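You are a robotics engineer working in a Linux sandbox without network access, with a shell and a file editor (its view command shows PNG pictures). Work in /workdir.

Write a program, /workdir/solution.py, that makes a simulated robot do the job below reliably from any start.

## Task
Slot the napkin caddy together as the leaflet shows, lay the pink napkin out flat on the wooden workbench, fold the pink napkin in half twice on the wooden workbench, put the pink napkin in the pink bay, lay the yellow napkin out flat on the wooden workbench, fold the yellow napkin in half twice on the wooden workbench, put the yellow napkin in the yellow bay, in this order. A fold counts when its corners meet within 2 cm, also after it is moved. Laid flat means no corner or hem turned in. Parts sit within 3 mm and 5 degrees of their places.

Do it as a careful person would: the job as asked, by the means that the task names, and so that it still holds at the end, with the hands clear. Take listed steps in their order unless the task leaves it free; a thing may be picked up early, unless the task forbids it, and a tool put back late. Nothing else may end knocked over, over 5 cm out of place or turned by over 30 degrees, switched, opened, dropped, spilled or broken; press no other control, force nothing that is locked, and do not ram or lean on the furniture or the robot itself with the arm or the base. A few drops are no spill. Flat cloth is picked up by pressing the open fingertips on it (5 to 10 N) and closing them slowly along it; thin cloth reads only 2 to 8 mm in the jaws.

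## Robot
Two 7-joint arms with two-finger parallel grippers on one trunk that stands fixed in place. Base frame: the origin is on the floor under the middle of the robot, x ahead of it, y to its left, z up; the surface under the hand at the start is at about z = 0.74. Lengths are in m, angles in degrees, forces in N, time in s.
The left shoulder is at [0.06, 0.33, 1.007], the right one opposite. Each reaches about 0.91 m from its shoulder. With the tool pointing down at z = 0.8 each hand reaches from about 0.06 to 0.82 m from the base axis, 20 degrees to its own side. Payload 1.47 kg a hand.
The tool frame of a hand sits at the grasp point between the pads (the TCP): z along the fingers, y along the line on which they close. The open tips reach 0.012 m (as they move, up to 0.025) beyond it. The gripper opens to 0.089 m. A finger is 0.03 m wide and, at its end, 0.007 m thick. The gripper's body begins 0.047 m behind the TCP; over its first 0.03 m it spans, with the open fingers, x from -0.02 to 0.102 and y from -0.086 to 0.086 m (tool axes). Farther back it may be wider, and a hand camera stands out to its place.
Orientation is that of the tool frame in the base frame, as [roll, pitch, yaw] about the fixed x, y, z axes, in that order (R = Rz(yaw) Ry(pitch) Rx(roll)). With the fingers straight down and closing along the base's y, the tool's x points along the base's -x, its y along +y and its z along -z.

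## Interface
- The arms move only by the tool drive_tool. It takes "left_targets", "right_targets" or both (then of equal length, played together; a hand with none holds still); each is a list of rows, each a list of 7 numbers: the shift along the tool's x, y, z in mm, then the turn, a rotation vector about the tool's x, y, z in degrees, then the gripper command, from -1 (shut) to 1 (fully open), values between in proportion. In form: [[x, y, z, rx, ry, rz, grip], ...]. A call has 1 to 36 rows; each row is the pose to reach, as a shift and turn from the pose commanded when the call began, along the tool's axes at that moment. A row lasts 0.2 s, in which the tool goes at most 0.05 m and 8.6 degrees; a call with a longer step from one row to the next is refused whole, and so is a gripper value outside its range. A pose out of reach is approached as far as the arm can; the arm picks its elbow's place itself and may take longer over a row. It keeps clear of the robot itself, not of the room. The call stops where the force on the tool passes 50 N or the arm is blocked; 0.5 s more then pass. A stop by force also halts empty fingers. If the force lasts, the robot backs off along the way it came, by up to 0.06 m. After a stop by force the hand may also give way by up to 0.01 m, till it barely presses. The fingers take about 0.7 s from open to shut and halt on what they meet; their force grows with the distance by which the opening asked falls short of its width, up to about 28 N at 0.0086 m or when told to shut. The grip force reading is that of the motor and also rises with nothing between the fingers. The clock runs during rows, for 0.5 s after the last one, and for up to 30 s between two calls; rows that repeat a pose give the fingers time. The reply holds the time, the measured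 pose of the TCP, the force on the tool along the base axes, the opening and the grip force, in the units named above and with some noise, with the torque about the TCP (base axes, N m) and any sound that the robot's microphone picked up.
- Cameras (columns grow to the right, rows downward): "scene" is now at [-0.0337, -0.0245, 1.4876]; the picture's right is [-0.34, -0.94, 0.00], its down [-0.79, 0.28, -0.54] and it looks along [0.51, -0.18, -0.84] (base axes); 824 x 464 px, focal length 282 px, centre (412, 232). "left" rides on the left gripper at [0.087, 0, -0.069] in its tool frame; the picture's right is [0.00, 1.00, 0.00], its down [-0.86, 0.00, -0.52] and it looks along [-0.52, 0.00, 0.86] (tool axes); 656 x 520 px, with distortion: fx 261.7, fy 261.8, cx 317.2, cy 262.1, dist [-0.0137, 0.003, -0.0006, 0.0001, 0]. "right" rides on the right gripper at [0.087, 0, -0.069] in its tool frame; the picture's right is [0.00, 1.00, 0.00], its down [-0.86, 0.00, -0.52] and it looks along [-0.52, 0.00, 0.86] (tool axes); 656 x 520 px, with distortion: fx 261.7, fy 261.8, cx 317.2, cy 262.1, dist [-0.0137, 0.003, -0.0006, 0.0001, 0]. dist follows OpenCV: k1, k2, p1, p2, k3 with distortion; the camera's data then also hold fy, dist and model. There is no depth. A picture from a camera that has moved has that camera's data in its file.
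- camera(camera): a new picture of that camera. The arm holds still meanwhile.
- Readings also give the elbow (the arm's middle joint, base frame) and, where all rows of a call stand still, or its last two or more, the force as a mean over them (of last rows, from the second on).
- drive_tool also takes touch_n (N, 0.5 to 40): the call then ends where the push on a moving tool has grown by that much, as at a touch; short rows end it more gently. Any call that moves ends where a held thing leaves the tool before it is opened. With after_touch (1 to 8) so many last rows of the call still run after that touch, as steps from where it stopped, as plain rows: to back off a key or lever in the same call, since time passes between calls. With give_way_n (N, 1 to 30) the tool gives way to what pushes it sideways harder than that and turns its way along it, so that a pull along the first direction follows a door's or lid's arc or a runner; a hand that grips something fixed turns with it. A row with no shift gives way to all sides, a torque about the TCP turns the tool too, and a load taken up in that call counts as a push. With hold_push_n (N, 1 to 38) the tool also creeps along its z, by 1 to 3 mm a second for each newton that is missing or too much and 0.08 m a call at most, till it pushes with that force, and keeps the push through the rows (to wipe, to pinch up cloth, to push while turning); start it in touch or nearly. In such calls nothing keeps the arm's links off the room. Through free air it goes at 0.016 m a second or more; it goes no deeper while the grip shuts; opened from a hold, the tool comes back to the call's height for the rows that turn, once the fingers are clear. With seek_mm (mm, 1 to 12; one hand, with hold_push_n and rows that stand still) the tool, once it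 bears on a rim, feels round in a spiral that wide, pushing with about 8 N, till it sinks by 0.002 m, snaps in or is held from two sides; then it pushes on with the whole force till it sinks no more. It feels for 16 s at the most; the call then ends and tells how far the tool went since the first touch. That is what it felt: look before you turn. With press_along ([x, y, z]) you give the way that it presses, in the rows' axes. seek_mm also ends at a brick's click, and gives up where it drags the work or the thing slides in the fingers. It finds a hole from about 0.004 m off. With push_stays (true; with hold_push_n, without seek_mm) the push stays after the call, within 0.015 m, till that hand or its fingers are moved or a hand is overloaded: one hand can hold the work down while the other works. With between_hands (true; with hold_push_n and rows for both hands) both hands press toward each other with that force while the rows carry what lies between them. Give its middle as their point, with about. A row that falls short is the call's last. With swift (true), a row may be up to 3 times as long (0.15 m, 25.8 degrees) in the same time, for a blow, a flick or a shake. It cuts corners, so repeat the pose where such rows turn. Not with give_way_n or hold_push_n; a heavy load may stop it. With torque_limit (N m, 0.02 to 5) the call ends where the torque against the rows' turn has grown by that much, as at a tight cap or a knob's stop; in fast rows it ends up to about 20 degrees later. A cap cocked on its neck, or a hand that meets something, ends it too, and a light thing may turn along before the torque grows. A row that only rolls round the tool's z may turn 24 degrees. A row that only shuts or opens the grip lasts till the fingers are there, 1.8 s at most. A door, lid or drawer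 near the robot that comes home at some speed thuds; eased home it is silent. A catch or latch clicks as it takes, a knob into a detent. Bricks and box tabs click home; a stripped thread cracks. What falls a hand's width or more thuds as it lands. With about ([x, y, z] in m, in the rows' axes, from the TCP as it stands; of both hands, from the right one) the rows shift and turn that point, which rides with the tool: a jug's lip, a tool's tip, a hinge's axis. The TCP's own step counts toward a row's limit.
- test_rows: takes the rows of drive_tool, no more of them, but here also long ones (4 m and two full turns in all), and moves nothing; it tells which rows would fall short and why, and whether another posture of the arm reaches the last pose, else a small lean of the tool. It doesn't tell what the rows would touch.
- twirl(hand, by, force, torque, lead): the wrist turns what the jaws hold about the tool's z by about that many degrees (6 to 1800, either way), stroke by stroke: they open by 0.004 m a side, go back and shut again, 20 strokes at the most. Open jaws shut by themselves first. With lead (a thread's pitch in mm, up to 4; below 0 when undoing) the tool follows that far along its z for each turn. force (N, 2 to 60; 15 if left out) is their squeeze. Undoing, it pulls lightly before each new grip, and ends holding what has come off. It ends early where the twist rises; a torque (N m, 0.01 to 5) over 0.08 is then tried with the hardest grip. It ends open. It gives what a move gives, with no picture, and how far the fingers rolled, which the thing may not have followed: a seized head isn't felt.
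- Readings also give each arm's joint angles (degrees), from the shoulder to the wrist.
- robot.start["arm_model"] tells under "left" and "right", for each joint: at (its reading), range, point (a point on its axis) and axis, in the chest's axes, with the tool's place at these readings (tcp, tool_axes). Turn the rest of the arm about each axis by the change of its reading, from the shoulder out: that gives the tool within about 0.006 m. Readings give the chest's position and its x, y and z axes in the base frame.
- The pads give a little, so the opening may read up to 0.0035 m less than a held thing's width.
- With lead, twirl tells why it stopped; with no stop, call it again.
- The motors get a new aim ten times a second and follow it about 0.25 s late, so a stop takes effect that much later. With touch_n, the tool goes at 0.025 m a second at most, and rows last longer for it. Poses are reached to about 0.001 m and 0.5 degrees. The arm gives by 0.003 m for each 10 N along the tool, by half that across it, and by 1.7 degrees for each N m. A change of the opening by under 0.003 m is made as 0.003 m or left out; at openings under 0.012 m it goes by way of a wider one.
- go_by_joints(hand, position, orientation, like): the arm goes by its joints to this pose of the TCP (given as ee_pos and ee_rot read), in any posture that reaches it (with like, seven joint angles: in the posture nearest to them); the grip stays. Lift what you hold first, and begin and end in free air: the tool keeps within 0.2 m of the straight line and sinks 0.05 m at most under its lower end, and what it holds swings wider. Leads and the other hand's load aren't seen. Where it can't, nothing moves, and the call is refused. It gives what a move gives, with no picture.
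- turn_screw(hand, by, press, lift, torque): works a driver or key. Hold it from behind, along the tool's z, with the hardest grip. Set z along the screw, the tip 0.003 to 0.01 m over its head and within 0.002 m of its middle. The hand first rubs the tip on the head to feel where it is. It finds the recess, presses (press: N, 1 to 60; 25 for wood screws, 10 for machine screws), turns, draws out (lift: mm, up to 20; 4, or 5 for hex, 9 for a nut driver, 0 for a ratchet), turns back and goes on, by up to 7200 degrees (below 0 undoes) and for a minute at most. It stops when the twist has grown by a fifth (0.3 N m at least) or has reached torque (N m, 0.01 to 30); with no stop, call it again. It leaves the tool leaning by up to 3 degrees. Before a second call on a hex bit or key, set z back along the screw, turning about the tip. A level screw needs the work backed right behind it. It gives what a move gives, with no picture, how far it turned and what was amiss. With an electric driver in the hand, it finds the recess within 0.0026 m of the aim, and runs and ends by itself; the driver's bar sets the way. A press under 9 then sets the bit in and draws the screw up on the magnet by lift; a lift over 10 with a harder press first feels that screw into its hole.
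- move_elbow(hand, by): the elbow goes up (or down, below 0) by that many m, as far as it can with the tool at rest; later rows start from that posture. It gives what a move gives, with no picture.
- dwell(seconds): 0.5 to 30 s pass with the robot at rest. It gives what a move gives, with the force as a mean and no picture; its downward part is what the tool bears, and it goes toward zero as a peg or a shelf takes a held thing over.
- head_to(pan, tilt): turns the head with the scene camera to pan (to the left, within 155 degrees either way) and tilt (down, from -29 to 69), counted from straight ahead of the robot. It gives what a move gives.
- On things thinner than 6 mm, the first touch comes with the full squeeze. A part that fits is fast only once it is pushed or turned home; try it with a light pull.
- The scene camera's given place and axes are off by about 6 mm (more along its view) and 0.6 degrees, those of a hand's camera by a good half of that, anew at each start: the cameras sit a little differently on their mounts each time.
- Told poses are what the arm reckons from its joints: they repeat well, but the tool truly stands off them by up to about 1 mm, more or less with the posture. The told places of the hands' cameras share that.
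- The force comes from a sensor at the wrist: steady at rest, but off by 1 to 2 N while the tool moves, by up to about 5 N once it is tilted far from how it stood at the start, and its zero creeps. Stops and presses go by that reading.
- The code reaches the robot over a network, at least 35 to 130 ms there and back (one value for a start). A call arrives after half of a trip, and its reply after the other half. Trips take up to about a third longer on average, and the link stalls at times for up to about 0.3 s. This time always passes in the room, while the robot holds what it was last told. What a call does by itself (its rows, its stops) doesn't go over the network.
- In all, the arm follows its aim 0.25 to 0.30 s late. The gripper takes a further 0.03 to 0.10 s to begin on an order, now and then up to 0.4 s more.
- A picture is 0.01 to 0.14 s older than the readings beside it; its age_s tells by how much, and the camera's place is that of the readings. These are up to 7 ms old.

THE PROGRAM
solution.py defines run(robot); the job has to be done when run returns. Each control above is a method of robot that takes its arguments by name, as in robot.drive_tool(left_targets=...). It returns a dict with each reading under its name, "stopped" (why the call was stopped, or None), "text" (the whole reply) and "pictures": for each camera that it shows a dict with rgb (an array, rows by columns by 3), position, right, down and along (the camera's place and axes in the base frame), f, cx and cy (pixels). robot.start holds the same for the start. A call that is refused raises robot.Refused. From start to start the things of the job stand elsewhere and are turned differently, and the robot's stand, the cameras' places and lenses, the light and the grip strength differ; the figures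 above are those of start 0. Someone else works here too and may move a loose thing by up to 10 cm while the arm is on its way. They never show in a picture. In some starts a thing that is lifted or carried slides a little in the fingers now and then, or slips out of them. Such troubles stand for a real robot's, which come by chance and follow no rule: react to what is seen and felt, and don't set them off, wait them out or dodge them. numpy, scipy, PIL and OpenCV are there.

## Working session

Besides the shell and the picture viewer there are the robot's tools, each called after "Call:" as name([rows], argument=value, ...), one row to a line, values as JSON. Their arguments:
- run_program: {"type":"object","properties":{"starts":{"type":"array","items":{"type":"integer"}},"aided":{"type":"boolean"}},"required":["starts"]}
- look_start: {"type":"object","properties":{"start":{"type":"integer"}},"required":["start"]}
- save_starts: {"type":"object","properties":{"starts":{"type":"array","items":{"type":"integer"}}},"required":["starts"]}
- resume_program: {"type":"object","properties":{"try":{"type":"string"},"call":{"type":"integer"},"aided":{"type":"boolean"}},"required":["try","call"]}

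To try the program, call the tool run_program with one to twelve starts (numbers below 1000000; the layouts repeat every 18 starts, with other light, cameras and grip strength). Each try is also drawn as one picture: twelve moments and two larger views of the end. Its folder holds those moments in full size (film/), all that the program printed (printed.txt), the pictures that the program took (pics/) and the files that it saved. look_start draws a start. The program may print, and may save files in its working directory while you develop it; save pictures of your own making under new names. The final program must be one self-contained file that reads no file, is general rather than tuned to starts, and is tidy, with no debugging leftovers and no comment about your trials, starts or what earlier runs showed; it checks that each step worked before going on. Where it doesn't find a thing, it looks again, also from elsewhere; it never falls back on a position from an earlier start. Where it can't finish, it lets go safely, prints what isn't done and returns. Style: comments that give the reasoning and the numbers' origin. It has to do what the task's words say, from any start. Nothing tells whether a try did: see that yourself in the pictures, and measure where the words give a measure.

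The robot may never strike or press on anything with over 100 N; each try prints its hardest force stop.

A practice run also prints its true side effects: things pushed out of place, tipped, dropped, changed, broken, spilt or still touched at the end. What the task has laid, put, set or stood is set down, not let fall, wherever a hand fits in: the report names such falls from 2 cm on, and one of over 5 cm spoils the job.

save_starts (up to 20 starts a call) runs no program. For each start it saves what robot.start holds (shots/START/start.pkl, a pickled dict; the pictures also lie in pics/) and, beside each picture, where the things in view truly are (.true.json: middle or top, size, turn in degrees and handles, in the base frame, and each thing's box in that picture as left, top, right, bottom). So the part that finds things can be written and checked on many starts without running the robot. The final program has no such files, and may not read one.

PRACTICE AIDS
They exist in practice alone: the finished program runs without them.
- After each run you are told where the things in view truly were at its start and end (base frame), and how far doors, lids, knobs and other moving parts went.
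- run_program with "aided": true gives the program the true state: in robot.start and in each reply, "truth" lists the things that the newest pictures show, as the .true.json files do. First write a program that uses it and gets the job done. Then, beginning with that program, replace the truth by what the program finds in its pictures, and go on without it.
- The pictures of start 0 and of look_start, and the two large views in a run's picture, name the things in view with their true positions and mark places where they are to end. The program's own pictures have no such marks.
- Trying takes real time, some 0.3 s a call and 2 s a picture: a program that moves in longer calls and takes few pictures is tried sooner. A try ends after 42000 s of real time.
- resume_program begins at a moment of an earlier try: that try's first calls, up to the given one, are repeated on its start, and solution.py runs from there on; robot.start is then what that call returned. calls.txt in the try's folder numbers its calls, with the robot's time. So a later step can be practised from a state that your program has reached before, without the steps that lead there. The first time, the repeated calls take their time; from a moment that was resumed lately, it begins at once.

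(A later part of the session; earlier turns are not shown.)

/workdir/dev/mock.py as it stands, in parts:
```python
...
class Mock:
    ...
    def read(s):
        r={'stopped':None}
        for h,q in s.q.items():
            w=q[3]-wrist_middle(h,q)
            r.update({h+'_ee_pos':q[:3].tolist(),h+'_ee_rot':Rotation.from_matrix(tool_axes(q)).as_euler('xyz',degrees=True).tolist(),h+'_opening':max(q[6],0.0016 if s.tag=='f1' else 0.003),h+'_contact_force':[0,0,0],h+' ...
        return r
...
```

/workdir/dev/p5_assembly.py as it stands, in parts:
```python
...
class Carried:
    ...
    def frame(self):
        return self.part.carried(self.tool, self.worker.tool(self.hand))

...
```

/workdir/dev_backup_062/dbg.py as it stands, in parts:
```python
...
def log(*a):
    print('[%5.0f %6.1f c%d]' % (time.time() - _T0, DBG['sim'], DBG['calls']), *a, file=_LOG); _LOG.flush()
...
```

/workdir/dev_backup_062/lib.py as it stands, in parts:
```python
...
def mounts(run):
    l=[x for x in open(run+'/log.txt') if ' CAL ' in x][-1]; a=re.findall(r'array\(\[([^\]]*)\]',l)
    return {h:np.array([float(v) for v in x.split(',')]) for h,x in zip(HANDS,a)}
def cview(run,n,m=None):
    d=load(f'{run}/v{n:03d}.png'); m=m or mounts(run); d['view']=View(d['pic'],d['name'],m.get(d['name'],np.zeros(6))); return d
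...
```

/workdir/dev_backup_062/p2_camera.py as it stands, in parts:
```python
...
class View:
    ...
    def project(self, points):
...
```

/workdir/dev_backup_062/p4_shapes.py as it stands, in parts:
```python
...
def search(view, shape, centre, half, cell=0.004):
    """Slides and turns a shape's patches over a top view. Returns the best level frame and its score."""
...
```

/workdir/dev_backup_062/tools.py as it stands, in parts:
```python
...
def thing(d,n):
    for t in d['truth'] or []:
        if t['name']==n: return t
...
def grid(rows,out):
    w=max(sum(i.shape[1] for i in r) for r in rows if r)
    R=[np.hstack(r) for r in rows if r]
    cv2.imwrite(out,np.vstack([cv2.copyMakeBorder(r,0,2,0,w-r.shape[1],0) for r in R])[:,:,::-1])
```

```bash
cd /workdir; grep -h LIPS runs/063*/log.txt | wc -l; for r in runs/063*; do echo == $r; grep -E "LIPS|SPOILT|FAILED|STATE (FLAT|FOLD|INBAY)|forcing|TWO|ONE" $r/log.txt | sed -E 's/^\[ *[0-9]+ +([0-9]+)\.[0-9] c[0-9]+\] /\1 /; s/(STATE [A-Z0-9]+).*/\1/; s/TWO (FLIP|STRAIGHT).* (-?[0-9]+)\.[0-9]+$/\1\2/; s/ONE.*/ONE/; s/LIPS (pink|yellow) //; s/, /,/g' | tr '\n' '|' ; echo; done | head -c 29000
```

```text
210
== runs/063_start168
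407 ONE|431 FLIP55|484 STRAIGHT-5|529 FLIP14|585 43 [12,11,0,5] [12,8,-2,5]|696 49 [9,9,0,4] [7,7,0,4]|696 STATE FLAT|732 STATE FOLD1|771 STATE FOLD2|846 STATE INBAY|861 ONE|887 STRAIGHT-28|927 FLIP3|982 74 [12,12,4,0] [11,7,3,-2]|1086 80 [9,9,3,0] [7,8,0,-1]|1086 STATE FLAT|1121 STATE FOLD1|1159 STATE FOLD2|1223 NOTE forcing take-out|1229 STATE INBAY|1229 NOTE forcing take-out|1231 STATE INBAY|1253 SPOILT the yellow napkin did not get into its bay folded|1266 ONE|1292 STRAIGHT-2|1328 FLIP-60|1364 ONE|1388 FLIP27|1428 ONE|1453 STRAIGHT-18|1493 STRAIGHT85|1551 109 [0,20,0,10] [11,16,-3,12]|1551 FLIP-2|1609 114 [12,4,10,0] [5,9,3,7]|1743 121 [13,0,9,0] [11,4,6,2]|1743 STRAIGHT93|1801 126 [11,12,0,0] [11,11,0,5]|1815 FLIP-0|1873 132 [10,7,2,0] [2,3,0,2]|1873 FLIP-1|2082 FLIP-0|2200 STATE FLAT|2232 STATE FOLD1|2271 SPOILT the second fold of the yellow napkin is uneven|2273 ONE|2306 ONE|2332 ONE|2357 ONE|2383 ONE|2409 STRAIGHT-1|2452 FLIP19|2504 153 [13,17,0,13] [12,8,1,9]|2615 159 [8,11,0,11] [7,9,-1,9]|2615 FLIP0|2675 164 [18,24,0,0] [19,5,-1,-1]|2821 171 [10,0,0,0] [9,-2,-1,-1]|2821 FLIP1|2879 176 [12,15,0,9] [12,7,-1,8]|2990 182 [8,10,0,7] [7,10,0,6]|2990 STATE FLAT|3025 FAILED dev time limit|
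== runs/063_start169
378 ONE|404 FLIP-24|446 ONE|473 STRAIGHT-10|516 FLIP42|557 FLIP11|613 45 [0,11,0,0] [0,8,-3,7]|613 STRAIGHT88|675 50 [0,0,6,12] [8,-2,7,9]|675 FLIP90|736 55 [0,15,11,9] [1,10,9,6]|750 STRAIGHT-89|803 61 [11,10,-1,12] [10,8,-1,11]|817 FLIP0|874 67 [11,7,0,0] [9,4,-1,0]|874 FLIP2|934 72 [13,12,0,15] [11,10,-1,14]|1029 77 [10,9,0,4] [9,7,-2,5]|1029 STATE FLAT|1065 STATE FOLD1|1104 STATE FOLD2|1181 STATE INBAY|1183 STATE INBAY|1210 SPOILT the pink napkin did not get into its bay folded|1223 ONE|1249 STRAIGHT-8|1286 STRAIGHT6|1327 FLIP-11|1393 102 [10,15,0,0] [7,3,1,-1]|1393 FLIP10|1456 107 [11,11,0,9] [5,1,2,9]|1456 FLIP8|1515 112 [10,5,0,1] [4,5,2,-1]|1515 STRAIGHT-88|1572 117 [0,4,12,0] [18,4,7,4]|1572 FLIP-0|1632 122 [0,15,18,3] [0,11,5,4]|1646 FLIP88|1703 128 [1,0,1,8] [-4,0,0,9]|1717 FLIP89|1778 134 [0,13,18,0] [-1,12,16,0]|1778 FLIP85|1838 139 [4,15,0,11] [1,13,-1,11]|1838 FLIP88|2160 STRAIGHT-89|2199 FLIP-0|2429 FLIP0|2552 FLIP2|2799 FLIP1|2997 FLIP5|3039 FAILED dev time limit|
== runs/063_start170
414 ONE|437 STRAIGHT-9|488 42 [0,1,4,0] [2,5,4,-2]|488 FLIP0|547 47 [1,13,13,11] [1,5,11,9]|547 STRAIGHT90|606 52 [10,0,8,13] [11,9,5,4]|606 STRAIGHT89|665 57 [6,7,14,0] [5,6,11,4]|678 FLIP90|733 63 [12,10,0,0] [12,7,4,-2]|839 69 [9,4,0,0] [9,5,1,0]|839 STATE FLAT|877 STATE FOLD1|915 STATE FOLD2|989 STATE INBAY|1002 ONE|1029 FLIP-33|1067 FLIP-49|1105 ONE|1131 STRAIGHT3|1167 FLIP-47|1204 FLIP85|1261 98 [4,0,9,8] [4,2,7,7]|1275 FLIP92|1334 104 [13,8,0,3] [12,11,3,3]|1480 111 [7,17,0,3] [9,15,2,2]|1494 FLIP0|1551 117 [10,12,3,0] [4,11,-2,1]|1551 FLIP1|1611 122 [13,8,0,5] [10,2,3,3]|1611 FLIP-0|1671 127 [10,11,3,0] [5,14,-2,2]|1835 134 [11,4,2,0] [7,5,2,0]|1835 STATE FLAT|1874 STATE FOLD1|1911 STATE FOLD2|1956 SPOILT the yellow napkin could not be gripped at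 the bench's edge|1960 ONE|1984 ONE|2012 STRAIGHT-0|2051 ONE|2080 FLIP-35|2115 STRAIGHT-4|2169 150 [8,8,7,6] [14,9,7,4]|2183 FLIP-1|2241 156 [10,9,6,0] [7,8,6,-2]|2420 163 [4,3,15,0] [4,5,13,-1]|2433 FLIP91|2489 169 [13,12,0,6] [13,9,6,7]|2620 176 [11,9,0,3] [9,7,10,4]|2634 FLIP0|2692 182 [14,9,0,0] [6,7,-1,-3]|2819 189 [14,4,-1,0] [12,4,3,-2]|2833 FLIP1|2890 195 [12,13,0,4] [11,5,0,4]|2995 201 [11,11,0,3] [11,12,-2,7]|3008 FAILED dev time limit|
== runs/063_start171
377 ONE|400 STRAIGHT25|443 FLIP18|496 45 [12,13,8,0] [8,11,5,-1]|583 50 [10,5,3,0] [7,4,2,-2]|583 FLIP0|641 55 [0,16,0,3] [-1,6,-3,0]|641 FLIP1|700 60 [12,10,7,0] [9,8,5,0]|792 65 [10,3,5,0] [8,2,2,-2]|792 FLIP0|852 70 [0,13,0,4] [-2,6,-4,1]|852 FLIP-0|913 75 [12,9,6,0] [7,6,3,0]|998 80 [10,3,6,0] [8,3,4,-1]|998 FLIP0|1057 85 [0,13,0,4] [0,10,-3,2]|1057 FLIP-2|1117 90 [12,10,2,0] [9,5,1,-1]|1205 95 [9,3,2,0] [8,3,0,-2]|1205 FLIP-1|1264 100 [6,12,0,4] [4,9,-4,2]|1277 FLIP0|1336 106 [11,10,5,0] [8,8,3,-1]|1431 111 [10,2,0,0] [8,1,-2,0]|1431 FLIP-0|1553 STATE FLAT|1586 STATE FOLD1|1623 STATE FOLD2|1700 STATE INBAY|1714 FLIP-20|1751 STRAIGHT6|1790 FLIP40|1830 FLIP12|1884 139 [14,14,0,8] [11,7,-4,4]|1978 144 [4,9,0,5] [2,8,0,4]|1978 FLIP1|2038 149 [10,10,0,0] [4,2,-2,-2]|2038 FLIP0|2098 154 [14,13,0,1] [12,5,2,1]|2186 159 [5,12,0,0] [4,9,-4,-2]|2186 FLIP-0|2249 164 [10,10,0,0] [4,4,-2,-3]|2249 FLIP0|2309 169 [15,12,0,0] [12,4,2,-2]|2309 FLIP0|2368 174 [10,9,0,0] [2,1,-2,-1]|2368 FLIP-0|2430 179 [16,11,0,0] [13,2,1,-3]|2430 FLIP-0|2492 184 [10,11,0,0] [3,8,-1,-1]|2492 FLIP2|2614 STATE FLAT|2649 STATE FOLD1|2686 STATE FOLD2|2754 STATE INBAY|
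== runs/063_start172
363 ONE|385 STRAIGHT-9|427 FLIP-5|469 STRAIGHT87|528 43 [0,17,18,0] [7,13,4,0]|528 STRAIGHT-86|585 48 [16,6,0,20] [14,7,1,6]|585 STRAIGHT86|654 53 [0,14,20,4] [7,10,3,4]|654 STRAIGHT-92|708 58 [10,0,0,21] [17,2,1,4]|708 STRAIGHT85|770 63 [0,10,21,0] [6,16,5,0]|770 STRAIGHT-83|825 68 [7,6,0,22] [16,3,5,6]|825 STRAIGHT87|894 73 [0,8,22,6] [14,14,8,6]|894 STRAIGHT-94|948 78 [7,12,0,23] [11,9,0,9]|948 STRAIGHT87|1004 STRAIGHT-88|1042 STRAIGHT87|1086 STRAIGHT-85|1126 STRAIGHT85|1170 STRAIGHT-88|1212 STRAIGHT87|1257 STRAIGHT-87|1298 STRAIGHT88|1341 STRAIGHT-89|1380 STRAIGHT84|1424 STRAIGHT-89|1464 STRAIGHT84|1507 FLIP88|1630 STATE FLAT|1646 SPOILT the hem of the pink napkin could not be gripped|1672 99 [5,0,0,7] [6,-2,-1,7]|1686 FLIP91|1744 105 [0,8,20,5] [1,7,22,5]|1758 FLIP0|1816 111 [0,13,2,0] [-2,10,1,1]|1816 FLIP-3|1878 116 [8,15,5,3] [9,16,4,2]|1973 121 [9,9,0,3] [9,6,0,3]|1973 STATE FLAT|1991 SPOILT the hem of the pink napkin could not be gripped|2018 126 [9,11,0,3] [10,6,2,4]|2018 FLIP1|2088 131 [10,14,0,0] [8,11,-2,1]|2193 137 [1,7,0,0] [1,6,-2,1]|2193 FLIP-0|2255 142 [11,8,0,3] [9,0,-3,2]|2255 FLIP1|2319 147 [16,13,0,0] [14,10,0,2]|2410 152 [2,7,0,0] [2,5,-1,0]|2410 FLIP-1|2473 157 [11,9,1,2] [8,2,0,2]|2473 FLIP-0|2535 162 [16,14,0,0] [14,11,2,1]|2627 167 [4,7,0,0] [4,6,-1,0]|2627 FLIP0|2688 172 [11,9,1,2] [12,1,-1,4]|2688 FLIP-0|2749 177 [13,14,0,0] [14,10,0,2]|2843 182 [9,7,0,0] [8,7,-1,-1]|2843 STATE FLAT|2880 STATE FOLD1|2918 STATE FOLD2|2994 STATE INBAY|3003 FAILED dev time limit|
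== runs/063_start173
391 ONE|413 FLIP26|468 44 [13,11,0,0] [10,10,-2,-2]|559 49 [11,1,0,0] [10,2,-1,-1]|559 FLIP2|616 54 [13,12,0,6] [10,11,-1,3]|702 59 [10,9,0,5] [11,8,-1,5]|702 STATE FLAT|737 STATE FOLD1|774 STATE FOLD2|844 STATE INBAY|857 ONE|885 STRAIGHT22|926 ONE|952 STRAIGHT1|994 ONE|1016 FLIP6|1056 FLIP4|1096 FLIP-0|1135 FLIP-0|1174 STRAIGHT91|1230 91 [0,0,0,13] [0,14,0,7]|1230 STRAIGHT89|1288 96 [0,0,13,2] [10,10,7,0]|1288 STRAIGHT-86|1339 STRAIGHT88|1382 FLIP5|1430 FLIP-19|1474 ONE|1498 ONE|1528 STRAIGHT27|1568 STRAIGHT93|1610 ONE|1637 FLIP-22|1673 ONE|1701 STRAIGHT11|1742 STRAIGHT-0|1782 FLIP5|1823 ONE|1857 STRAIGHT-7|1898 ONE|1923 STRAIGHT10|1965 FLIP-63|1994 FAILED the yellow napkin could not be laid flat|
== runs/063_start174
357 ONE|388 STRAIGHT-41|443 41 [1,-1,0,0] [1,15,1,-3]|443 FLIP-4|500 46 [11,12,0,16] [9,11,2,13]|603 52 [9,10,0,12] [8,9,1,11]|603 STATE FLAT|638 STATE FOLD1|675 STATE FOLD2|770 STATE INBAY|787 ONE|814 STRAIGHT-23|865 77 [0,4,1,0] [2,0,2,-1]|865 FLIP2|926 82 [11,10,11,4] [12,4,10,2]|926 STRAIGHT90|986 87 [2,7,3,11] [10,6,0,3]|986 FLIP2|1045 92 [14,12,11,0] [13,12,10,4]|1133 97 [7,5,8,0] [6,8,7,-1]|1133 STATE FLAT|1168 STATE FOLD1|1205 STATE FOLD2|1273 NOTE forcing take-out|1278 STATE INBAY|1278 NOTE forcing take-out|1280 STATE INBAY|1302 SPOILT the yellow napkin did not get into its bay folded|1316 ONE|1345 STRAIGHT-1|1385 FLIP-49|1435 121 [16,11,11,0] [13,10,12,8]|1701 127 [3,7,6,0] [1,9,6,4]|1701 STRAIGHT86|1760 132 [2,13,0,6] [8,13,-4,-5]|1760 FLIP-1|1819 137 [9,11,11,0] [0,11,11,1]|1819 FLIP-86|1878 142 [12,7,0,10] [7,4,2,8]|1878 FLIP-2|1937 147 [9,0,1,11] [1,5,-1,8]|1937 FLIP-88|1992 152 [8,0,9,3] [7,13,5,-3]|2200 158 [9,0,7,3] [6,-1,6,-4]|2200 FLIP0|2257 163 [12,10,0,9] [18,6,2,7]|2345 168 [1,11,0,8] [1,11,0,6]|2345 FLIP-89|2402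 173 [10,9,0,0] [6,3,1,1]|2402 FLIP0|2460 178 [9,12,0,0] [4,11,5,3]|2460 STRAIGHT-93|2509 FLIP-0|2625 STATE FLAT|2640 SPOILT the hem of the yellow napkin could not be gripped|2667 187 [0,0,0,9] [-2,0,0,8]|2667 STRAIGHT81|2724 192 [0,0,10,2] [5,8,10,1]|2724 FLIP1|2781 197 [0,13,11,12] [0,14,10,7]|2795 FLIP-88|2847 203 [9,3,0,0] [8,4,0,5]|2847 FLIP-1|2907 208 [12,11,0,8] [8,10,1,3]|2998 213 [8,7,0,5] [7,7,0,2]|2998 STATE FLAT|3033 FAILED dev time limit|
== runs/063_start175
352 ONE|378 STRAIGHT-10|414 FLIP32|455 FLIP4|510 45 [11,15,0,0] [6,6,-1,-2]|599 50 [8,10,0,0] [7,10,-1,-3]|599 STATE FLAT|634 STATE FOLD1|672 STATE FOLD2|746 STATE INBAY|760 ONE|787 STRAIGHT-11|823 FLIP-5|880 75 [12,12,0,0] [8,12,-1,-1]|973 STRAIGHT0|1029 82 [11,9,0,0] [10,9,-2,-1]|1042 FLIP0|1098 88 [10,12,0,0] [1,13,-2,-2]|1098 FLIP0|1157 93 [11,12,0,0] [10,9,1,4]|1232 FLIP0|1287 99 [10,11,0,0] [2,7,-2,-1]|1287 FLIP-1|1347 104 [11,12,0,0] [7,12,0,3]|1437 109 [11,9,0,0] [9,9,1,-2]|1437 STATE FLAT|1474 STATE FOLD1|1512 STATE FOLD2|1572 SPOILT the yellow napkin did not get into its bay folded|1578 ONE|1602 ONE|1628 ONE|1654 STRAIGHT46|1713 STRAIGHT0|1749 ONE|1781 STRAIGHT-22|1820 FLIP-15|1861 FLIP-0|1919 134 [0,0,11,12] [1,0,8,11]|1919 FLIP2|1978 139 [2,8,10,15] [9,2,8,12]|1978 FLIP86|2099 FLIP-3|2229 STATE FLAT|2261 STATE FOLD1|2299 STATE FOLD2|2369 STATE INBAY|
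== runs/063_start176
384 ONE|409 ONE|436 FLIP15|495 42 [11,11,6,1] [12,4,4,0]|495 FLIP1|557 47 [0,13,0,0] [-2,13,-2,3]|557 FLIP1|619 52 [11,12,1,0] [8,5,0,0]|714 57 [9,13,1,0] [9,10,0,0]|714 STATE FLAT|751 STATE FOLD1|790 STATE FOLD2|871 STATE INBAY|888 ONE|914 STRAIGHT-18|969 81 [0,0,0,0] [16,8,0,0]|969 FLIP-10|1031 86 [12,12,3,11] [10,11,3,10]|1123 91 [10,9,2,8] [10,8,3,8]|1123 STATE FLAT|1160 STATE FOLD1|1199 STATE FOLD2|1268 NOTE forcing take-out|1274 STATE INBAY|1274 NOTE forcing take-out|1275 STATE INBAY|1297 SPOILT the yellow napkin did not get into its bay folded|1311 ONE|1340 STRAIGHT0|1384 STRAIGHT-31|1422 FLIP54|1480 116 [10,27,20,7] [4,25,19,7]|1480 FLIP1|1542 121 [0,0,0,10] [-1,0,0,6]|1542 FLIP-2|1605 126 [9,13,7,11] [6,12,5,11]|1701 131 [10,8,5,6] [11,7,4,7]|1701 STATE FLAT|1738 STATE FOLD1|1777 STATE FOLD2|1850 STATE INBAY|
== runs/063_start177
366 ONE|394 STRAIGHT-0|432 FLIP-32|490 42 [2,31,0,0] [8,26,-1,0]|579 47 [16,5,0,0] [15,5,1,-1]|579 STATE FLAT|616 SPOILT the first fold of the pink napkin is uneven|618 FLIP-0|651 FLIP4|709 55 [12,15,0,3] [11,14,0,4]|802 60 [10,10,0,0] [10,9,0,-1]|802 STATE FLAT|839 STATE FOLD1|877 STATE FOLD2|955 STATE INBAY|957 STATE INBAY|984 SPOILT the pink napkin did not get into its bay folded|999 ONE|1024 ONE|1051 STRAIGHT-7|1091 FLIP41|1150 85 [10,11,14,0] [2,8,11,-1]|1150 FLIP89|1212 90 [10,0,0,0] [4,7,0,6]|1212 FLIP-1|1256 ONE|1285 STRAIGHT-24|1344 97 [0,10,16,14] [8,5,14,12]|1358 FLIP-1|1399 FLIP-0|1456 104 [0,17,10,3] [0,12,10,3]|1456 FLIP93|1519 109 [10,0,7,5] [5,1,8,6]|1519 FLIP4|1644 STATE FLAT|1660 SPOILT the hem of the pink napkin could not be gripped|1690 116 [1,1,1,9] [2,0,0,7]|1704 FLIP89|1760 122 [1,13,7,2] [4,8,6,2]|1760 FLIP0|1820 127 [10,12,9,0] [6,8,7,1]|1912 132 [8,7,6,0] [9,6,4,0]|1912 STATE FLAT|1947 STATE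 FOLD1|1986 STATE FOLD2|2065 STATE INBAY|2079 ONE|2104 STRAIGHT-1|2147 ONE|2175 STRAIGHT-29|2217 FLIP-6|2258 FLIP-2|2297 FLIP9|2339 ONE|2365 STRAIGHT9|2409 ONE|2438 FLIP18|2481 ONE|2508 STRAIGHT-2|2562 FLIP45|2604 FLIP44|2651 STRAIGHT-5|2693 FLIP-3|2928 FLIP13|2969 FLIP3|3013 FAILED dev time limit|
== runs/063_start178
359 ONE|388 STRAIGHT13|429 FLIP-56|482 42 [13,12,3,11] [11,10,3,10]|583 48 [8,10,3,4] [10,9,1,2]|583 STATE FLAT|620 STATE FOLD1|657 STATE FOLD2|729 STATE INBAY|731 STATE INBAY|757 SPOILT the pink napkin did not get into its bay folded|770 ONE|800 STRAIGHT-24|836 FLIP-15|892 72 [11,13,1,4] [4,5,2,4]|892 FLIP0|954 77 [2,3,0,0] [0,5,2,-2]|968 FLIP1|1024 83 [10,10,0,7] [3,4,-1,5]|1024 FLIP88|1083 88 [12,1,3,0] [13,6,2,3]|1242 94 [9,0,3,0] [7,4,2,-1]|1242 FLIP1|1300 99 [12,10,0,13] [14,4,-1,0]|1300 FLIP0|1362 104 [12,5,2,0] [13,6,2,-1]|1479 110 [9,1,0,0] [6,2,0,-1]|1479 FLIP2|1537 115 [12,12,0,6] [12,11,0,5]|1656 121 [9,10,0,5] [9,8,-2,3]|1656 STATE FLAT|1692 STATE FOLD1|1729 STATE FOLD2|1802 STATE INBAY|1804 STATE INBAY|1829 SPOILT the pink napkin did not get into its bay folded|1843 ONE|1869 STRAIGHT23|1927 144 [22,0,0,0] [18,13,1,-1]|1927 FLIP1|1984 149 [12,12,0,11] [10,7,-1,7]|2090 155 [10,13,0,8] [7,11,0,6]|2090 STATE FLAT|2128 STATE FOLD1|2164 STATE FOLD2|2238 STATE INBAY|2251 ONE|2278 STRAIGHT22|2321 FLIP21|2373 180 [8,12,0,2] [1,11,-2,2]|2373 FLIP1|2435 185 [11,11,0,0] [6,8,3,-3]|2539 191 [9,9,0,0] [8,7,-1,-4]|2539 STATE FLAT|2575 STATE FOLD1|2614 STATE FOLD2|2682 STATE INBAY|
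== runs/063_start179
339 ONE|363 STRAIGHT-22|400 FLIP46|443 STRAIGHT2|483 FLIP2|541 44 [0,20,0,18] [-1,11,1,15]|554 STRAIGHT92|611 50 [0,0,15,4] [7,8,11,4]|611 STRAIGHT-92|665 55 [0,0,0,9] [8,12,0,4]|665 FLIP3|722 60 [12,8,13,12] [10,6,10,7]|812 65 [9,6,9,10] [6,5,6,9]|812 STATE FLAT|848 STATE FOLD1|883 STATE FOLD2|958 STATE INBAY|960 STATE INBAY|973 ONE|1001 FLIP-61|1053 90 [11,12,0,9] [8,9,-1,7]|1139 95 [5,10,0,5] [4,7,-2,3]|1139 FLIP-1|1199 100 [13,4,2,0] [11,2,2,-4]|1199 FLIP0|1261 105 [12,11,0,11] [12,8,-2,8]|1370 110 [9,10,0,6] [9,9,-1,5]|1370 STATE FLAT|1406 STATE FOLD1|1443 STATE FOLD2|1506 NOTE forcing take-out|1512 STATE INBAY|1512 NOTE forcing take-out|1514 STATE INBAY|1536 SPOILT the yellow napkin did not get into its bay folded|1549 ONE|1574 STRAIGHT7|1616 FLIP-51|1666 134 [10,0,0,7] [9,-2,-1,5]|1666 FLIP82|1722 139 [10,12,6,4] [5,12,4,10]|1849 145 [8,9,4,0] [7,7,3,4]|1849 FLIP-1|1909 150 [0,10,0,0] [-1,3,-3,-2]|1909 FLIP0|1968 155 [9,12,5,0] [7,12,3,4]|2058 160 [8,9,5,0] [5,7,4,-2]|2058 FLIP-1|2118 165 [23,8,0,0] [1,7,-4,-1]|2118 FLIP-4|2175 170 [7,12,6,0] [2,11,4,-1]|2175 FLIP-1|2233 175 [0,11,0,0] [1,7,2,-3]|2233 FLIP-2|2292 180 [9,12,6,0] [4,12,6,-2]|2292 FLIP89|2351 185 [13,0,0,0] [9,-1,0,5]|2351 FLIP-1|2471 STATE FLAT|2504 SPOILT the first fold of the yellow napkin is uneven|2506 FLIP1|2546 FLIP0|2599 195 [11,12,0,0] [4,12,-1,0]|2599 STRAIGHT91|2641 ONE|2665 ONE|2692 STRAIGHT-6|2731 FLIP1|2784 204 [0,0,15,14] [4,9,14,11]|2784 FLIP90|2841 209 [10,10,0,8] [7,6,1,5]|3018 FAILED dev time limit|
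```

```bash
cd /workdir; cat dev/k1.py; python3 dev/k1.py 'runs/063*'; grep -H "NOTE.*shade\|SPOILT\|NOTE set" runs/063*/log.txt | sed -E 's/runs\/063_start//; s/\/log.txt:\[ *[0-9]+ +/ /; s/c[0-9]+\] //' | awk '{printf "%s | ", $0} /SPOILT|bay/ {print ""}'
```

```text
import re,glob,sys,ast
import numpy as np
for f in sorted(sum((glob.glob(a+'/log.txt') for a in sys.argv[1:]),[])):
    order=None; out=''
    for l in open(f):
        m=re.search(r'STATE (FLAT|FOLD1|FOLD2|LOW2|INBAY) .*(\[\[.*\]\])',l)
        if not m: continue
        c=np.array(ast.literal_eval(m[2]))
        if m[1]=='FLAT':
            far=np.argsort(-c[:,0]); o=sorted(far[:2],key=lambda i:-c[i,1])+sorted(far[2:],key=lambda i:-c[i,1]); order=[o[3],o[1],o[0],o[2]]
            if out: print(out)
            out=f[5:8]+' '+f[14:17]
            continue
        c=c[order]*1000; d=(c-c[0]).round().astype(int)
        sp=max(np.linalg.norm(a-b) for a in c for b in c); s2=max(np.linalg.norm((a-b)[:2]) for a in c for b in c)
        if m[1]=='FOLD1': out+=' F1 BD%s AC%s'%(d[1].tolist(),(d[2]-d[3]).tolist())
        elif m[1]!='LOW2': out+=' |%s z%d %s %.0f/%.0f'%(m[1][0:2],c[0,2]-741,' '.join(','.join(map(str,x)) for x in d[1:]),sp,s2)
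    if out: print(out.replace(', ',','))
063 168 F1 BD[-3, -3, 1] AC[-3, 3, 0] |FO z2 -3,-3,1 4,-7,3 4,1,4 9/8 |IN z12 3,-5,-1 -1,-5,-4 6,5,-4 12/12
063 168 F1 BD[-3, 1, 1] AC[0, 1, 1] |FO z0 -3,2,0 0,0,1 -2,4,2 5/4 |IN z13 -2,-1,-1 -4,0,-5 -8,-6,-5 11/10 |IN z13 -2,-1,-1 -4,0,-5 -8,-6,-5 11/10
063 168 F1 BD[0, 1, 1] AC[-3, 4, 5]
063 168
063 169 F1 BD[-2,-7,6] AC[-2,-4,3] |FO z0 0,-6,7 1,-5,8 4,-5,15 16/6 |IN z17 1,-12,-4 9,-9,-6 9,-9,-9 16/13 |IN z17 1,-12,-4 9,-9,-6 9,-9,-9 16/13
063 170 F1 BD[4, 5, 8] AC[-4, 1, 3] |FO z0 4,3,4 2,1,6 5,9,14 17/10 |IN z21 -4,1,-12 5,1,-13 7,6,-13 16/12
063 170 F1 BD[2,0,10] AC[0,-5,3] |FO z0 1,1,5 -1,4,10 -2,1,12 12/4
063 171 F1 BD[-4, 6, -3] AC[-9, -11, 5] |FO z2 -3,6,-1 -2,10,7 9,0,15 21/15 |IN z17 1,2,1 7,9,-8 5,1,-9 14/11
063 171 F1 BD[-2,1,0] AC[-2,0,7] |FO z0 -2,2,0 2,0,5 8,7,18 21/11 |IN z21 -5,-1,-2 -5,1,-10 -6,-7,-13 16/9
063 172
063 172
063 172 F1 BD[-2,0,6] AC[0,-2,1] |FO z0 -2,1,2 0,2,3 3,0,11 11/5 |IN z23 8,-4,-10 14,-1,-14 13,1,-15 20/14
063 173 F1 BD[-1,-3,1] AC[-1,-1,2] |FO z4 0,-2,1 1,-4,2 4,-3,10 11/5 |IN z20 -3,2,-4 -6,1,-10 -7,1,-12 14/7
063 174 F1 BD[-5, -4, 1] AC[1, 0, 3] |FO z0 -4,-3,2 0,0,4 -3,1,7 8/5 |IN z15 4,-2,1 3,-2,-5 14,1,-7 16/14
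063 174 F1 BD[-3, 1, 9] AC[-4, 5, 2] |FO z0 -3,0,3 -5,0,4 0,7,8 11/9 |IN z21 -2,2,-11 -5,2,-12 -5,-3,-13 14/6 |IN z21 -2,2,-11 -5,2,-12 -5,-3,-13 14/6
063 174
063 174
063 175 F1 BD[1, 4, 1] AC[-1, 1, 0] |FO z0 3,2,1 1,1,6 0,8,7 11/8 |IN z28 4,-5,-13 11,-5,-20 17,4,-20 27/17
063 175 F1 BD[0, 3, 1] AC[-1, -2, 0] |FO z0 0,3,2 5,3,6 11,5,16 20/12
063 175 F1 BD[-1,-3,1] AC[-3,-4,-1] |FO z3 0,-1,2 -3,4,3 -1,1,2 6/6 |IN z18 -1,6,-7 -3,3,-7 -5,3,-8 10/6
063 176 F1 BD[0, 0, 1] AC[-4, -3, -1] |FO z0 0,0,1 1,2,4 2,3,5 6/4 |IN z21 7,5,0 10,3,-12 12,6,-13 19/13
063 176 F1 BD[-2, -3, 2] AC[-9, 2, 0] |FO z2 -1,-2,1 1,0,2 10,4,4 13/13 |IN z14 -4,2,-1 -5,-3,-6 2,-4,-6 10/8 |IN z14 -4,2,-1 -5,-3,-6 2,-4,-6 10/8
063 176 F1 BD[1,-2,1] AC[-4,0,1] |FO z2 1,-2,1 -1,4,1 2,6,2 8/8 |IN z10 -2,4,-1 -4,-1,-2 -5,-4,-2 9/9
063 177
063 177 F1 BD[0, -1, 1] AC[-2, 4, 0] |FO z0 0,0,1 -1,0,5 -1,6,10 12/6 |IN z17 1,-1,-6 10,3,-9 11,10,-9 17/15 |IN z17 1,-1,-6 10,3,-9 11,10,-9 17/15
063 177
063 177 F1 BD[-2,-4,3] AC[-2,-4,1] |FO z0 -1,-4,3 5,-7,4 4,-5,5 9/9 |IN z21 4,-5,-7 -2,-8,-8 9,-1,-9 13/13
063 178 F1 BD[1, -1, 0] AC[-2, 7, 2] |FO z0 2,0,1 -2,2,1 -1,11,3 12/11 |IN z12 -3,-2,-2 3,-1,-2 11,11,-4 19/19 |IN z12 -3,-2,-2 3,-1,-2 11,11,-4 19/19
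063 178 F1 BD[0, -1, 1] AC[-3, 0, 3] |FO z0 0,-1,1 -3,1,1 0,4,12 13/5 |IN z14 -2,-2,0 3,-2,-2 14,7,-6 19/18 |IN z14 -2,-2,0 3,-2,-2 14,7,-6 19/18
063 178 F1 BD[3, -1, 0] AC[-3, 0, 1] |FO z1 3,-2,1 1,0,6 4,7,15 17/9 |IN z11 -1,0,-1 2,1,-2 10,7,-3 13/13
063 178 F1 BD[-1,3,2] AC[0,0,1] |FO z0 0,3,2 5,2,5 8,6,14 17/10 |IN z21 -3,0,-6 2,1,-10 -3,-6,-14 16/9
063 179 F1 BD[0, -5, 2] AC[-3, -7, 1] |FO z2 2,-6,2 2,-3,4 3,-5,4 7/6 |IN z17 4,-8,-6 6,-6,-9 14,0,-6 15/14 |IN z17 4,-8,-6 6,-6,-9 14,0,-6 15/14
063 179 F1 BD[1, -4, 0] AC[-1, -3, 2] |FO z3 1,-3,1 -1,-2,3 2,-3,11 12/4 |IN z15 2,5,0 -2,6,-4 -7,4,-7 11/9 |IN z15 2,5,0 -2,6,-4 -7,4,-7 11/9
063 179
168 732.7 NOTE shade1 [11, 13] True | 168 771.2 NOTE shade 9 True | 168 846.9 NOTE shade bay 7 | 
168 1121.2 NOTE shade1 [8, 7] True | 168 1159.2 NOTE shade 10 True | 168 1229.8 NOTE true shade 7 | 168 1229.8 NOTE shade bay 1000 | 
168 1229.8 NOTE true shade 7 | 168 1231.4 NOTE true shade 6 | 168 1231.4 NOTE shade bay 1000 | 
168 1231.4 NOTE true shade 6 | 168 1243.3 NOTE set down [(np.float64(0.04), 0.04), (np.float64(0.0), 0.0017)] | 168 1253.3 SPOILT the yellow napkin did not get into its bay folded | 
168 2232.8 NOTE shade1 [13, 9] True | 168 2271.4 NOTE shade 26 True | 168 2271.4 SPOILT the second fold of the yellow napkin is uneven | 
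169 1065.5 NOTE shade1 [12, 7] True | 169 1104.4 NOTE shade 11 True | 169 1181.7 NOTE shade bay 29 | 
169 1183.4 NOTE shade bay 31 | 
169 1193.5 NOTE set down [(np.float64(0.04), 0.04), (np.float64(0.0), 0.002)] | 169 1210.4 SPOILT the pink napkin did not get into its bay folded | 
170 877.5 NOTE shade1 [9, 7] True | 170 915.7 NOTE shade 18 True | 170 989.3 NOTE shade bay 15 | 
170 1874.7 NOTE shade1 [10, 9] True | 170 1911.8 NOTE shade 15 True | 170 1956.0 SPOILT the yellow napkin could not be gripped at the bench's edge | 
171 1586.5 NOTE shade1 [17, 13] True | 171 1623.6 NOTE shade 16 True | 171 1700.8 NOTE shade bay 9 | 
171 2649.4 NOTE shade1 [8, 12] True | 171 2686.2 NOTE shade 10 True | 171 2754.4 NOTE shade bay 12 | 
172 1646.0 SPOILT the hem of the pink napkin could not be gripped | 
172 1991.9 SPOILT the hem of the pink napkin could not be gripped | 
172 2880.8 NOTE shade1 [8, 8] True | 172 2918.6 NOTE shade 13 True | 172 2994.0 NOTE shade bay 24 | 
173 737.8 NOTE shade1 [7, 5] True | 173 774.8 NOTE shade 14 True | 173 844.6 NOTE shade bay 9 | 
174 638.0 NOTE shade1 [6, 8] True | 174 675.4 NOTE shade 5 True | 174 770.9 NOTE shade bay 15 | 
174 1168.5 NOTE shade1 [15, 8] True | 174 1205.2 NOTE shade 15 True | 174 1278.5 NOTE true shade 12 | 174 1278.5 NOTE shade bay 1000 | 
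174 1278.5 NOTE true shade 12 | 174 1280.3 NOTE true shade 13 | 174 1280.3 NOTE shade bay 1000 | 
174 1280.3 NOTE true shade 13 | 174 1292.5 NOTE set down [(np.float64(0.04), 0.04), (np.float64(0.0), 0.0015)] | 174 1302.7 SPOILT the yellow napkin did not get into its bay folded | 
174 2640.5 SPOILT the hem of the yellow napkin could not be gripped | 
175 634.1 NOTE shade1 [7, 3] True | 175 672.3 NOTE shade 9 True | 175 746.2 NOTE shade bay 9 | 
175 1474.1 NOTE shade1 [9, 13] True | 175 1512.3 NOTE shade 21 True | 175 1564.4 NOTE set down [(np.float64(0.0), 0.0025), (np.float64(0.04), 0.04)] | 175 1572.3 SPOILT the yellow napkin did not get into its bay folded | 
175 2261.2 NOTE shade1 [7, 7] True | 175 2299.4 NOTE shade 16 True | 175 2369.2 NOTE shade bay 15 | 
176 751.4 NOTE shade1 [10, 8] True | 176 790.8 NOTE shade 6 True | 176 871.1 NOTE shade bay 6 | 
176 1160.0 NOTE shade1 [9, 10] True | 176 1199.3 NOTE shade 9 True | 176 1274.0 NOTE true shade 10 | 176 1274.0 NOTE shade bay 1000 | 
176 1274.0 NOTE true shade 10 | 176 1275.8 NOTE true shade 9 | 176 1275.8 NOTE shade bay 1000 | 
176 1275.8 NOTE true shade 9 | 176 1287.6 NOTE set down [(np.float64(0.04), 0.04), (np.float64(0.0), 0.0013)] | 176 1297.9 SPOILT the yellow napkin did not get into its bay folded | 
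176 1738.7 NOTE shade1 [9, 7] True | 176 1777.6 NOTE shade 6 True | 176 1850.9 NOTE shade bay 11 | 
177 616.0 NOTE shade1 [14, 44] True | 177 616.0 SPOILT the first fold of the pink napkin is uneven | 
177 839.1 NOTE shade1 [8, 10] True | 177 877.2 NOTE shade 15 True | 177 955.7 NOTE shade bay 42 | 
177 957.4 NOTE shade bay 51 | 
177 967.7 NOTE set down [(np.float64(0.04), 0.04), (np.float64(0.0), 0.0048)] | 177 984.0 SPOILT the pink napkin did not get into its bay folded | 
177 1660.9 SPOILT the hem of the pink napkin could not be gripped | 
177 1947.8 NOTE shade1 [10, 18] True | 177 1986.2 NOTE shade 24 True | 177 2065.5 NOTE shade bay 6 | 
178 620.5 NOTE shade1 [10, 8] True | 178 657.1 NOTE shade 7 True | 178 741.4 NOTE set down [(np.float64(0.04), 0.04), (np.float64(0.0), 0.0021)] | 178 757.9 SPOILT the pink napkin did not get into its bay folded | 
178 1692.9 NOTE shade1 [13, 8] True | 178 1729.0 NOTE shade 12 True | 178 1802.6 NOTE shade bay 47 | 
178 1804.2 NOTE shade bay 59 | 
178 1814.1 NOTE set down [(np.float64(0.04), 0.04), (np.float64(0.0), 0.0021)] | 178 1829.9 SPOILT the pink napkin did not get into its bay folded | 
178 2128.3 NOTE shade1 [10, 24] True | 178 2164.5 NOTE shade 10 True | 178 2238.1 NOTE shade bay 22 | 
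178 2575.6 NOTE shade1 [14, 9] True | 178 2614.2 NOTE shade 12 True | 178 2682.8 NOTE shade bay 8 | 
179 848.3 NOTE shade1 [10, 9] True | 179 883.9 NOTE shade 7 True | 179 958.5 NOTE shade bay 26 | 
179 960.1 NOTE shade bay 24 | 
179 1406.8 NOTE shade1 [8, 7] True | 179 1443.5 NOTE shade 13 True | 179 1512.7 NOTE true shade 13 | 179 1512.7 NOTE shade bay 1000 | 
179 1512.7 NOTE true shade 13 | 179 1514.2 NOTE true shade 11 | 179 1514.2 NOTE shade bay 1000 | 
179 1514.2 NOTE true shade 11 | 179 1525.4 NOTE set down [(np.float64(0.04), 0.04), (np.float64(0.0), 0.002)] | 179 1536.2 SPOILT the yellow napkin did not get into its bay folded | 
179 2504.3 NOTE shade1 [9, 8] False | 179 2504.3 SPOILT the first fold of the yellow napkin is uneven | 
```

```bash
cd /workdir; cat > dev/n1.py <<'EOF'
import re,glob,ast,pickle,numpy as np
R=[]
for f in sorted(glob.glob('runs/063*/log.txt')):
    prev=''
    for l in open(f):
        if ' IRON ' in l: prev='iron'
        if ' TWO ' in l: prev='FLIP' if 'FLIP' in l else 'STR'
        if 'SPOILT' in l: prev='sp'
        m=re.search(r'LIPS (\w+) (\d+) (\[.*?\]) (\[.*\])',l)
        if m: R.append((f[:-8],m[1],int(m[2]),prev,ast.literal_eval(m[3]),ast.literal_eval(m[4])))
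pickle.dump(R,open('dev/n1.pkl','wb'))
for kind in ('FLIP','iron'):
  for k in range(4):
    t=np.array([r[4][k] for r in R if r[3]==kind]); m=np.array([r[5][k] for r in R if r[3]==kind])
    print(kind,k,'true>=8:',(t>=8).sum(),'meas<4.5:',((t>=8)&(m<4.5)).sum(),' true<=3:',(t<=3).sum(),'meas>4.5',((t<=3)&(m>4.5)).sum(),' mid',((t>3)&(t<8)).sum())
print([(r[0][-3:],r[1][0],r[2],k,r[4][k],r[5][k]) for r in R for k in (0,1) if r[3]=='FLIP' and r[4][k]>=8 and r[5][k]<4.5])
EOF
python3 dev/n1.py; cat dev/lib.py | head -60; cat dev/zoomc.py; cat dev/mont.py
```

```text
FLIP 0 true>=8: 95 meas<4.5: 21  true<=3: 24 meas>4.5 2  mid 4
FLIP 1 true>=8: 102 meas<4.5: 18  true<=3: 14 meas>4.5 6  mid 7
FLIP 2 true>=8: 22 meas<4.5: 1  true<=3: 87 meas>4.5 2  mid 14
FLIP 3 true>=8: 30 meas<4.5: 3  true<=3: 76 meas>4.5 6  mid 17
iron 0 true>=8: 42 meas<4.5: 0  true<=3: 4 meas>4.5 0  mid 7
iron 1 true>=8: 28 meas<4.5: 0  true<=3: 11 meas>4.5 1  mid 14
iron 2 true>=8: 4 meas<4.5: 0  true<=3: 41 meas>4.5 1  mid 8
iron 3 true>=8: 6 meas<4.5: 0  true<=3: 36 meas>4.5 1  mid 11
[('168', 'y', 132, 0, 10, 2), ('169', 'p', 102, 1, 15, 3), ('169', 'p', 107, 1, 11, 1), ('169', 'p', 112, 0, 10, 4), ('170', 'y', 117, 0, 10, 4), ('170', 'y', 122, 1, 8, 2), ('171', 'y', 149, 0, 10, 4), ('171', 'y', 149, 1, 10, 2), ('171', 'y', 164, 0, 10, 4), ('171', 'y', 164, 1, 10, 4), ('171', 'y', 169, 1, 12, 4), ('171', 'y', 174, 0, 10, 2), ('171', 'y', 174, 1, 9, 1), ('171', 'y', 179, 1, 11, 2), ('171', 'y', 184, 0, 10, 3), ('172', 'p', 142, 1, 8, 0), ('172', 'p', 157, 1, 9, 2), ('172', 'p', 172, 1, 9, 1), ('174', 'y', 82, 1, 10, 4), ('174', 'y', 137, 0, 9, 0), ('174', 'y', 147, 0, 9, 1), ('174', 'y', 173, 1, 9, 3), ('174', 'y', 178, 0, 9, 4), ('175', 'y', 88, 0, 10, 1), ('175', 'y', 99, 0, 10, 2), ('175', 'y', 139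, 1, 8, 2), ('176', 'p', 42, 1, 11, 4), ('176', 'y', 116, 0, 10, 4), ('177', 'p', 85, 0, 10, 2), ('177', 'p', 90, 0, 10, 4), ('178', 'p', 72, 0, 11, 4), ('178', 'p', 83, 0, 10, 3), ('178', 'p', 83, 1, 10, 4), ('178', 'p', 99, 1, 10, 4), ('178', 'y', 180, 0, 8, 1), ('179', 'y', 150, 1, 10, 3), ('179', 'y', 165, 0, 23, 1), ('179', 'y', 180, 0, 9, 4), ('179', 'y', 195, 0, 11, 4)]
__name__='x'; exec(open('/workdir/dev/t1.py').read()); log=lambda *a:None; state=peek=log
import os
for p in ('p5_assembly','p6_outline','p7_flatten','p8_fold'):
    if os.path.exists(f'/workdir/dev/{p}.py'): exec(open(f'/workdir/dev/{p}.py').read())
class W: pass
def mounts(run):
    l=[x for x in open(run+'/log.txt') if ' CAL ' in x][-1]; a=re.findall(r'array\(\[([^\]]*)\]',l)
    return {h:np.array([float(v) for v in x.split(',')]) for h,x in zip(HANDS,a)}
def cview(run,n,m=None):
    d=load(f'{run}/v{n:03d}.png'); m=m or mounts(run); d['view']=View(d['pic'],d['name'],m.get(d['name'],np.zeros(6))); return d
LEFT=[.308,.408,.558,.558,.408,.408,.408,.458,.458,.458,.458,.408,.258,.508,.458,.408,.458,.458]
X0=[.25,.25,.25,.3,.25,.25,.25,.25,.2,.2,.2,.2,.2,.25,.3,.25,.2,.2]
exec(open('/workdir/dev/lib.py').read())
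# zoomc.py px half run:colour:n,... : raw-picture zoom round the true corners (mean), labelled
px=int(sys.argv[1]); half=float(sys.argv[2]); ims=[]
for a in sys.argv[3:]:
    r,col,ns=a.split(':'); r='/workdir/runs/'+r.replace('_','_start'); m=mounts(r) if ' CAL ' in open(r+'/log.txt').read() else {'x':0}
    for n in ns.split(','):
        d=cview(r,int(n),m); T=thing(d,{'p':'pink','y':'yellow'}[col]+' napkin'); v=d['view']
        if T is None: ims.append(cv2.resize(v.rgb[20:480,88:548],(px,px))); continue
        c=np.array(T['own_corners']); mid=np.median(c,0); u=v.project(mid); h=half*262/np.linalg.norm(mid-v.frame.origin); k=px/2/h
        im=cv2.warpAffine(v.rgb,np.array([[k,0,px/2-k*u[0]],[0,k,px/2-k*u[1]]]),(px,px),flags=cv2.INTER_CUBIC)
        for i,p in enumerate(c):
            q=tuple(int(x) for x in (v.project(p)-u)*k+px/2); cv2.circle(im,q,2,(0,0,255),-1); cv2.putText(im,'%d:%d'%(i,round((p[2]-c[:,2].min())*1000)),(q[0]+3,q[1]-3),0,0.4,(0,0,255),1)
        cv2.putText(im,'%s v%s'%(a.split(':')[0][-3:],n),(2,px-4),0,0.45,(0,255,0),1); ims.append(im)
n=1800//px; grid([ims[i:i+n] for i in range(0,len(ims),n)],'/workdir/dev/v.png')
import sys,cv2,numpy as np
# usage: mont.py out cols scale files...
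out,cols,sc=sys.argv[1],int(sys.argv[2]),float(sys.argv[3])
ims=[]
for f in sys.argv[4:]:
    crop=None
    if '@' in f: f,c=f.split('@'); crop=list(map(int,c.split(',')))
    im=cv2.imread(f)
    if crop: im=im[crop[1]:crop[3],crop[0]:crop[2]]
    im=cv2.resize(im,None,fx=sc,fy=sc,interpolation=cv2.INTER_CUBIC if sc>1 else cv2.INTER_AREA)
    cv2.putText(im,f.split('/')[-1][:-4],(3,14),0,0.5,(0,0,255),1)
    ims.append(im)
h=max(i.shape[0] for i in ims); w=max(i.shape[1] for i in ims)
ims=[cv2.copyMakeBorder(i,0,h-i.shape[0],0,w-i.shape[1],0) for i in ims]
while len(ims)%cols: ims.append(np.zeros_like(ims[0]))
cv2.imwrite(out,np.vstack([np.hstack(ims[i:i+cols]) for i in range(0,len(ims),cols)]))
```

```bash
cd /workdir; cat > dev/n2.py <<'EOF'
exec(open('/workdir/dev/lib.py').read())
# n2.py px half run:colour:n:corner ... : the two low views of a corner
px=int(sys.argv[1]); half=float(sys.argv[2]); ims=[]
for a in sys.argv[3:]:
    r,col,n,k=a.split(':'); r='/workdir/runs/'+r.replace('_','_start'); m=mounts(r); n=int(n); k=int(k)
    for j in (1,2):
        d=cview(r,n+j+2*(k%2),m); T=thing(d,{'p':'pink','y':'yellow'}[col]+' napkin'); v=d['view']
        c=np.array(T['own_corners']); far=np.argsort(-c[:,0]); o=sorted(far[:2],key=lambda i:-c[i,1])+sorted(far[2:],key=lambda i:-c[i,1]); p=c[o[k]]
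        u=v.project(p); h=half*262/np.linalg.norm(p-v.frame.origin); s=px/2/h
        im=cv2.warpAffine(v.rgb,np.array([[s,0,px/2-s*u[0]],[0,s,px/2-s*u[1]]]),(px,px),flags=cv2.INTER_CUBIC)
        cv2.circle(im,(px//2,px//2),2,(0,0,255),-1); q=(v.project([p[0],p[1],0.741])-u)*s+px/2; cv2.circle(im,tuple(int(x) for x in q),2,(0,255,0),-1)
        cv2.putText(im,'%s v%d k%d z%d'%(r[-3:],n,k,round(1000*p[2]-741)),(2,px-4),0,0.45,(0,255,0),1); ims.append(im)
n=1800//px//2*2; grid([ims[i:i+n] for i in range(0,len(ims),n)],'/workdir/dev/v.png')
EOF
python3 dev/n2.py 225 0.045 063_168:y:132:0 063_169:p:102:1 063_169:p:107:1 063_170:y:122:1 063_171:y:149:1 063_171:y:174:0 063_172:p:142:1 063_174:y:137:0 063_175:y:88:0 063_177:p:85:0 063_178:y:180:0 063_179:y:150:1 063_168:p:43:0 063_168:p:43:1 063_171:p:55:0 063_176:p:47:0
```

```text
(no output)
```

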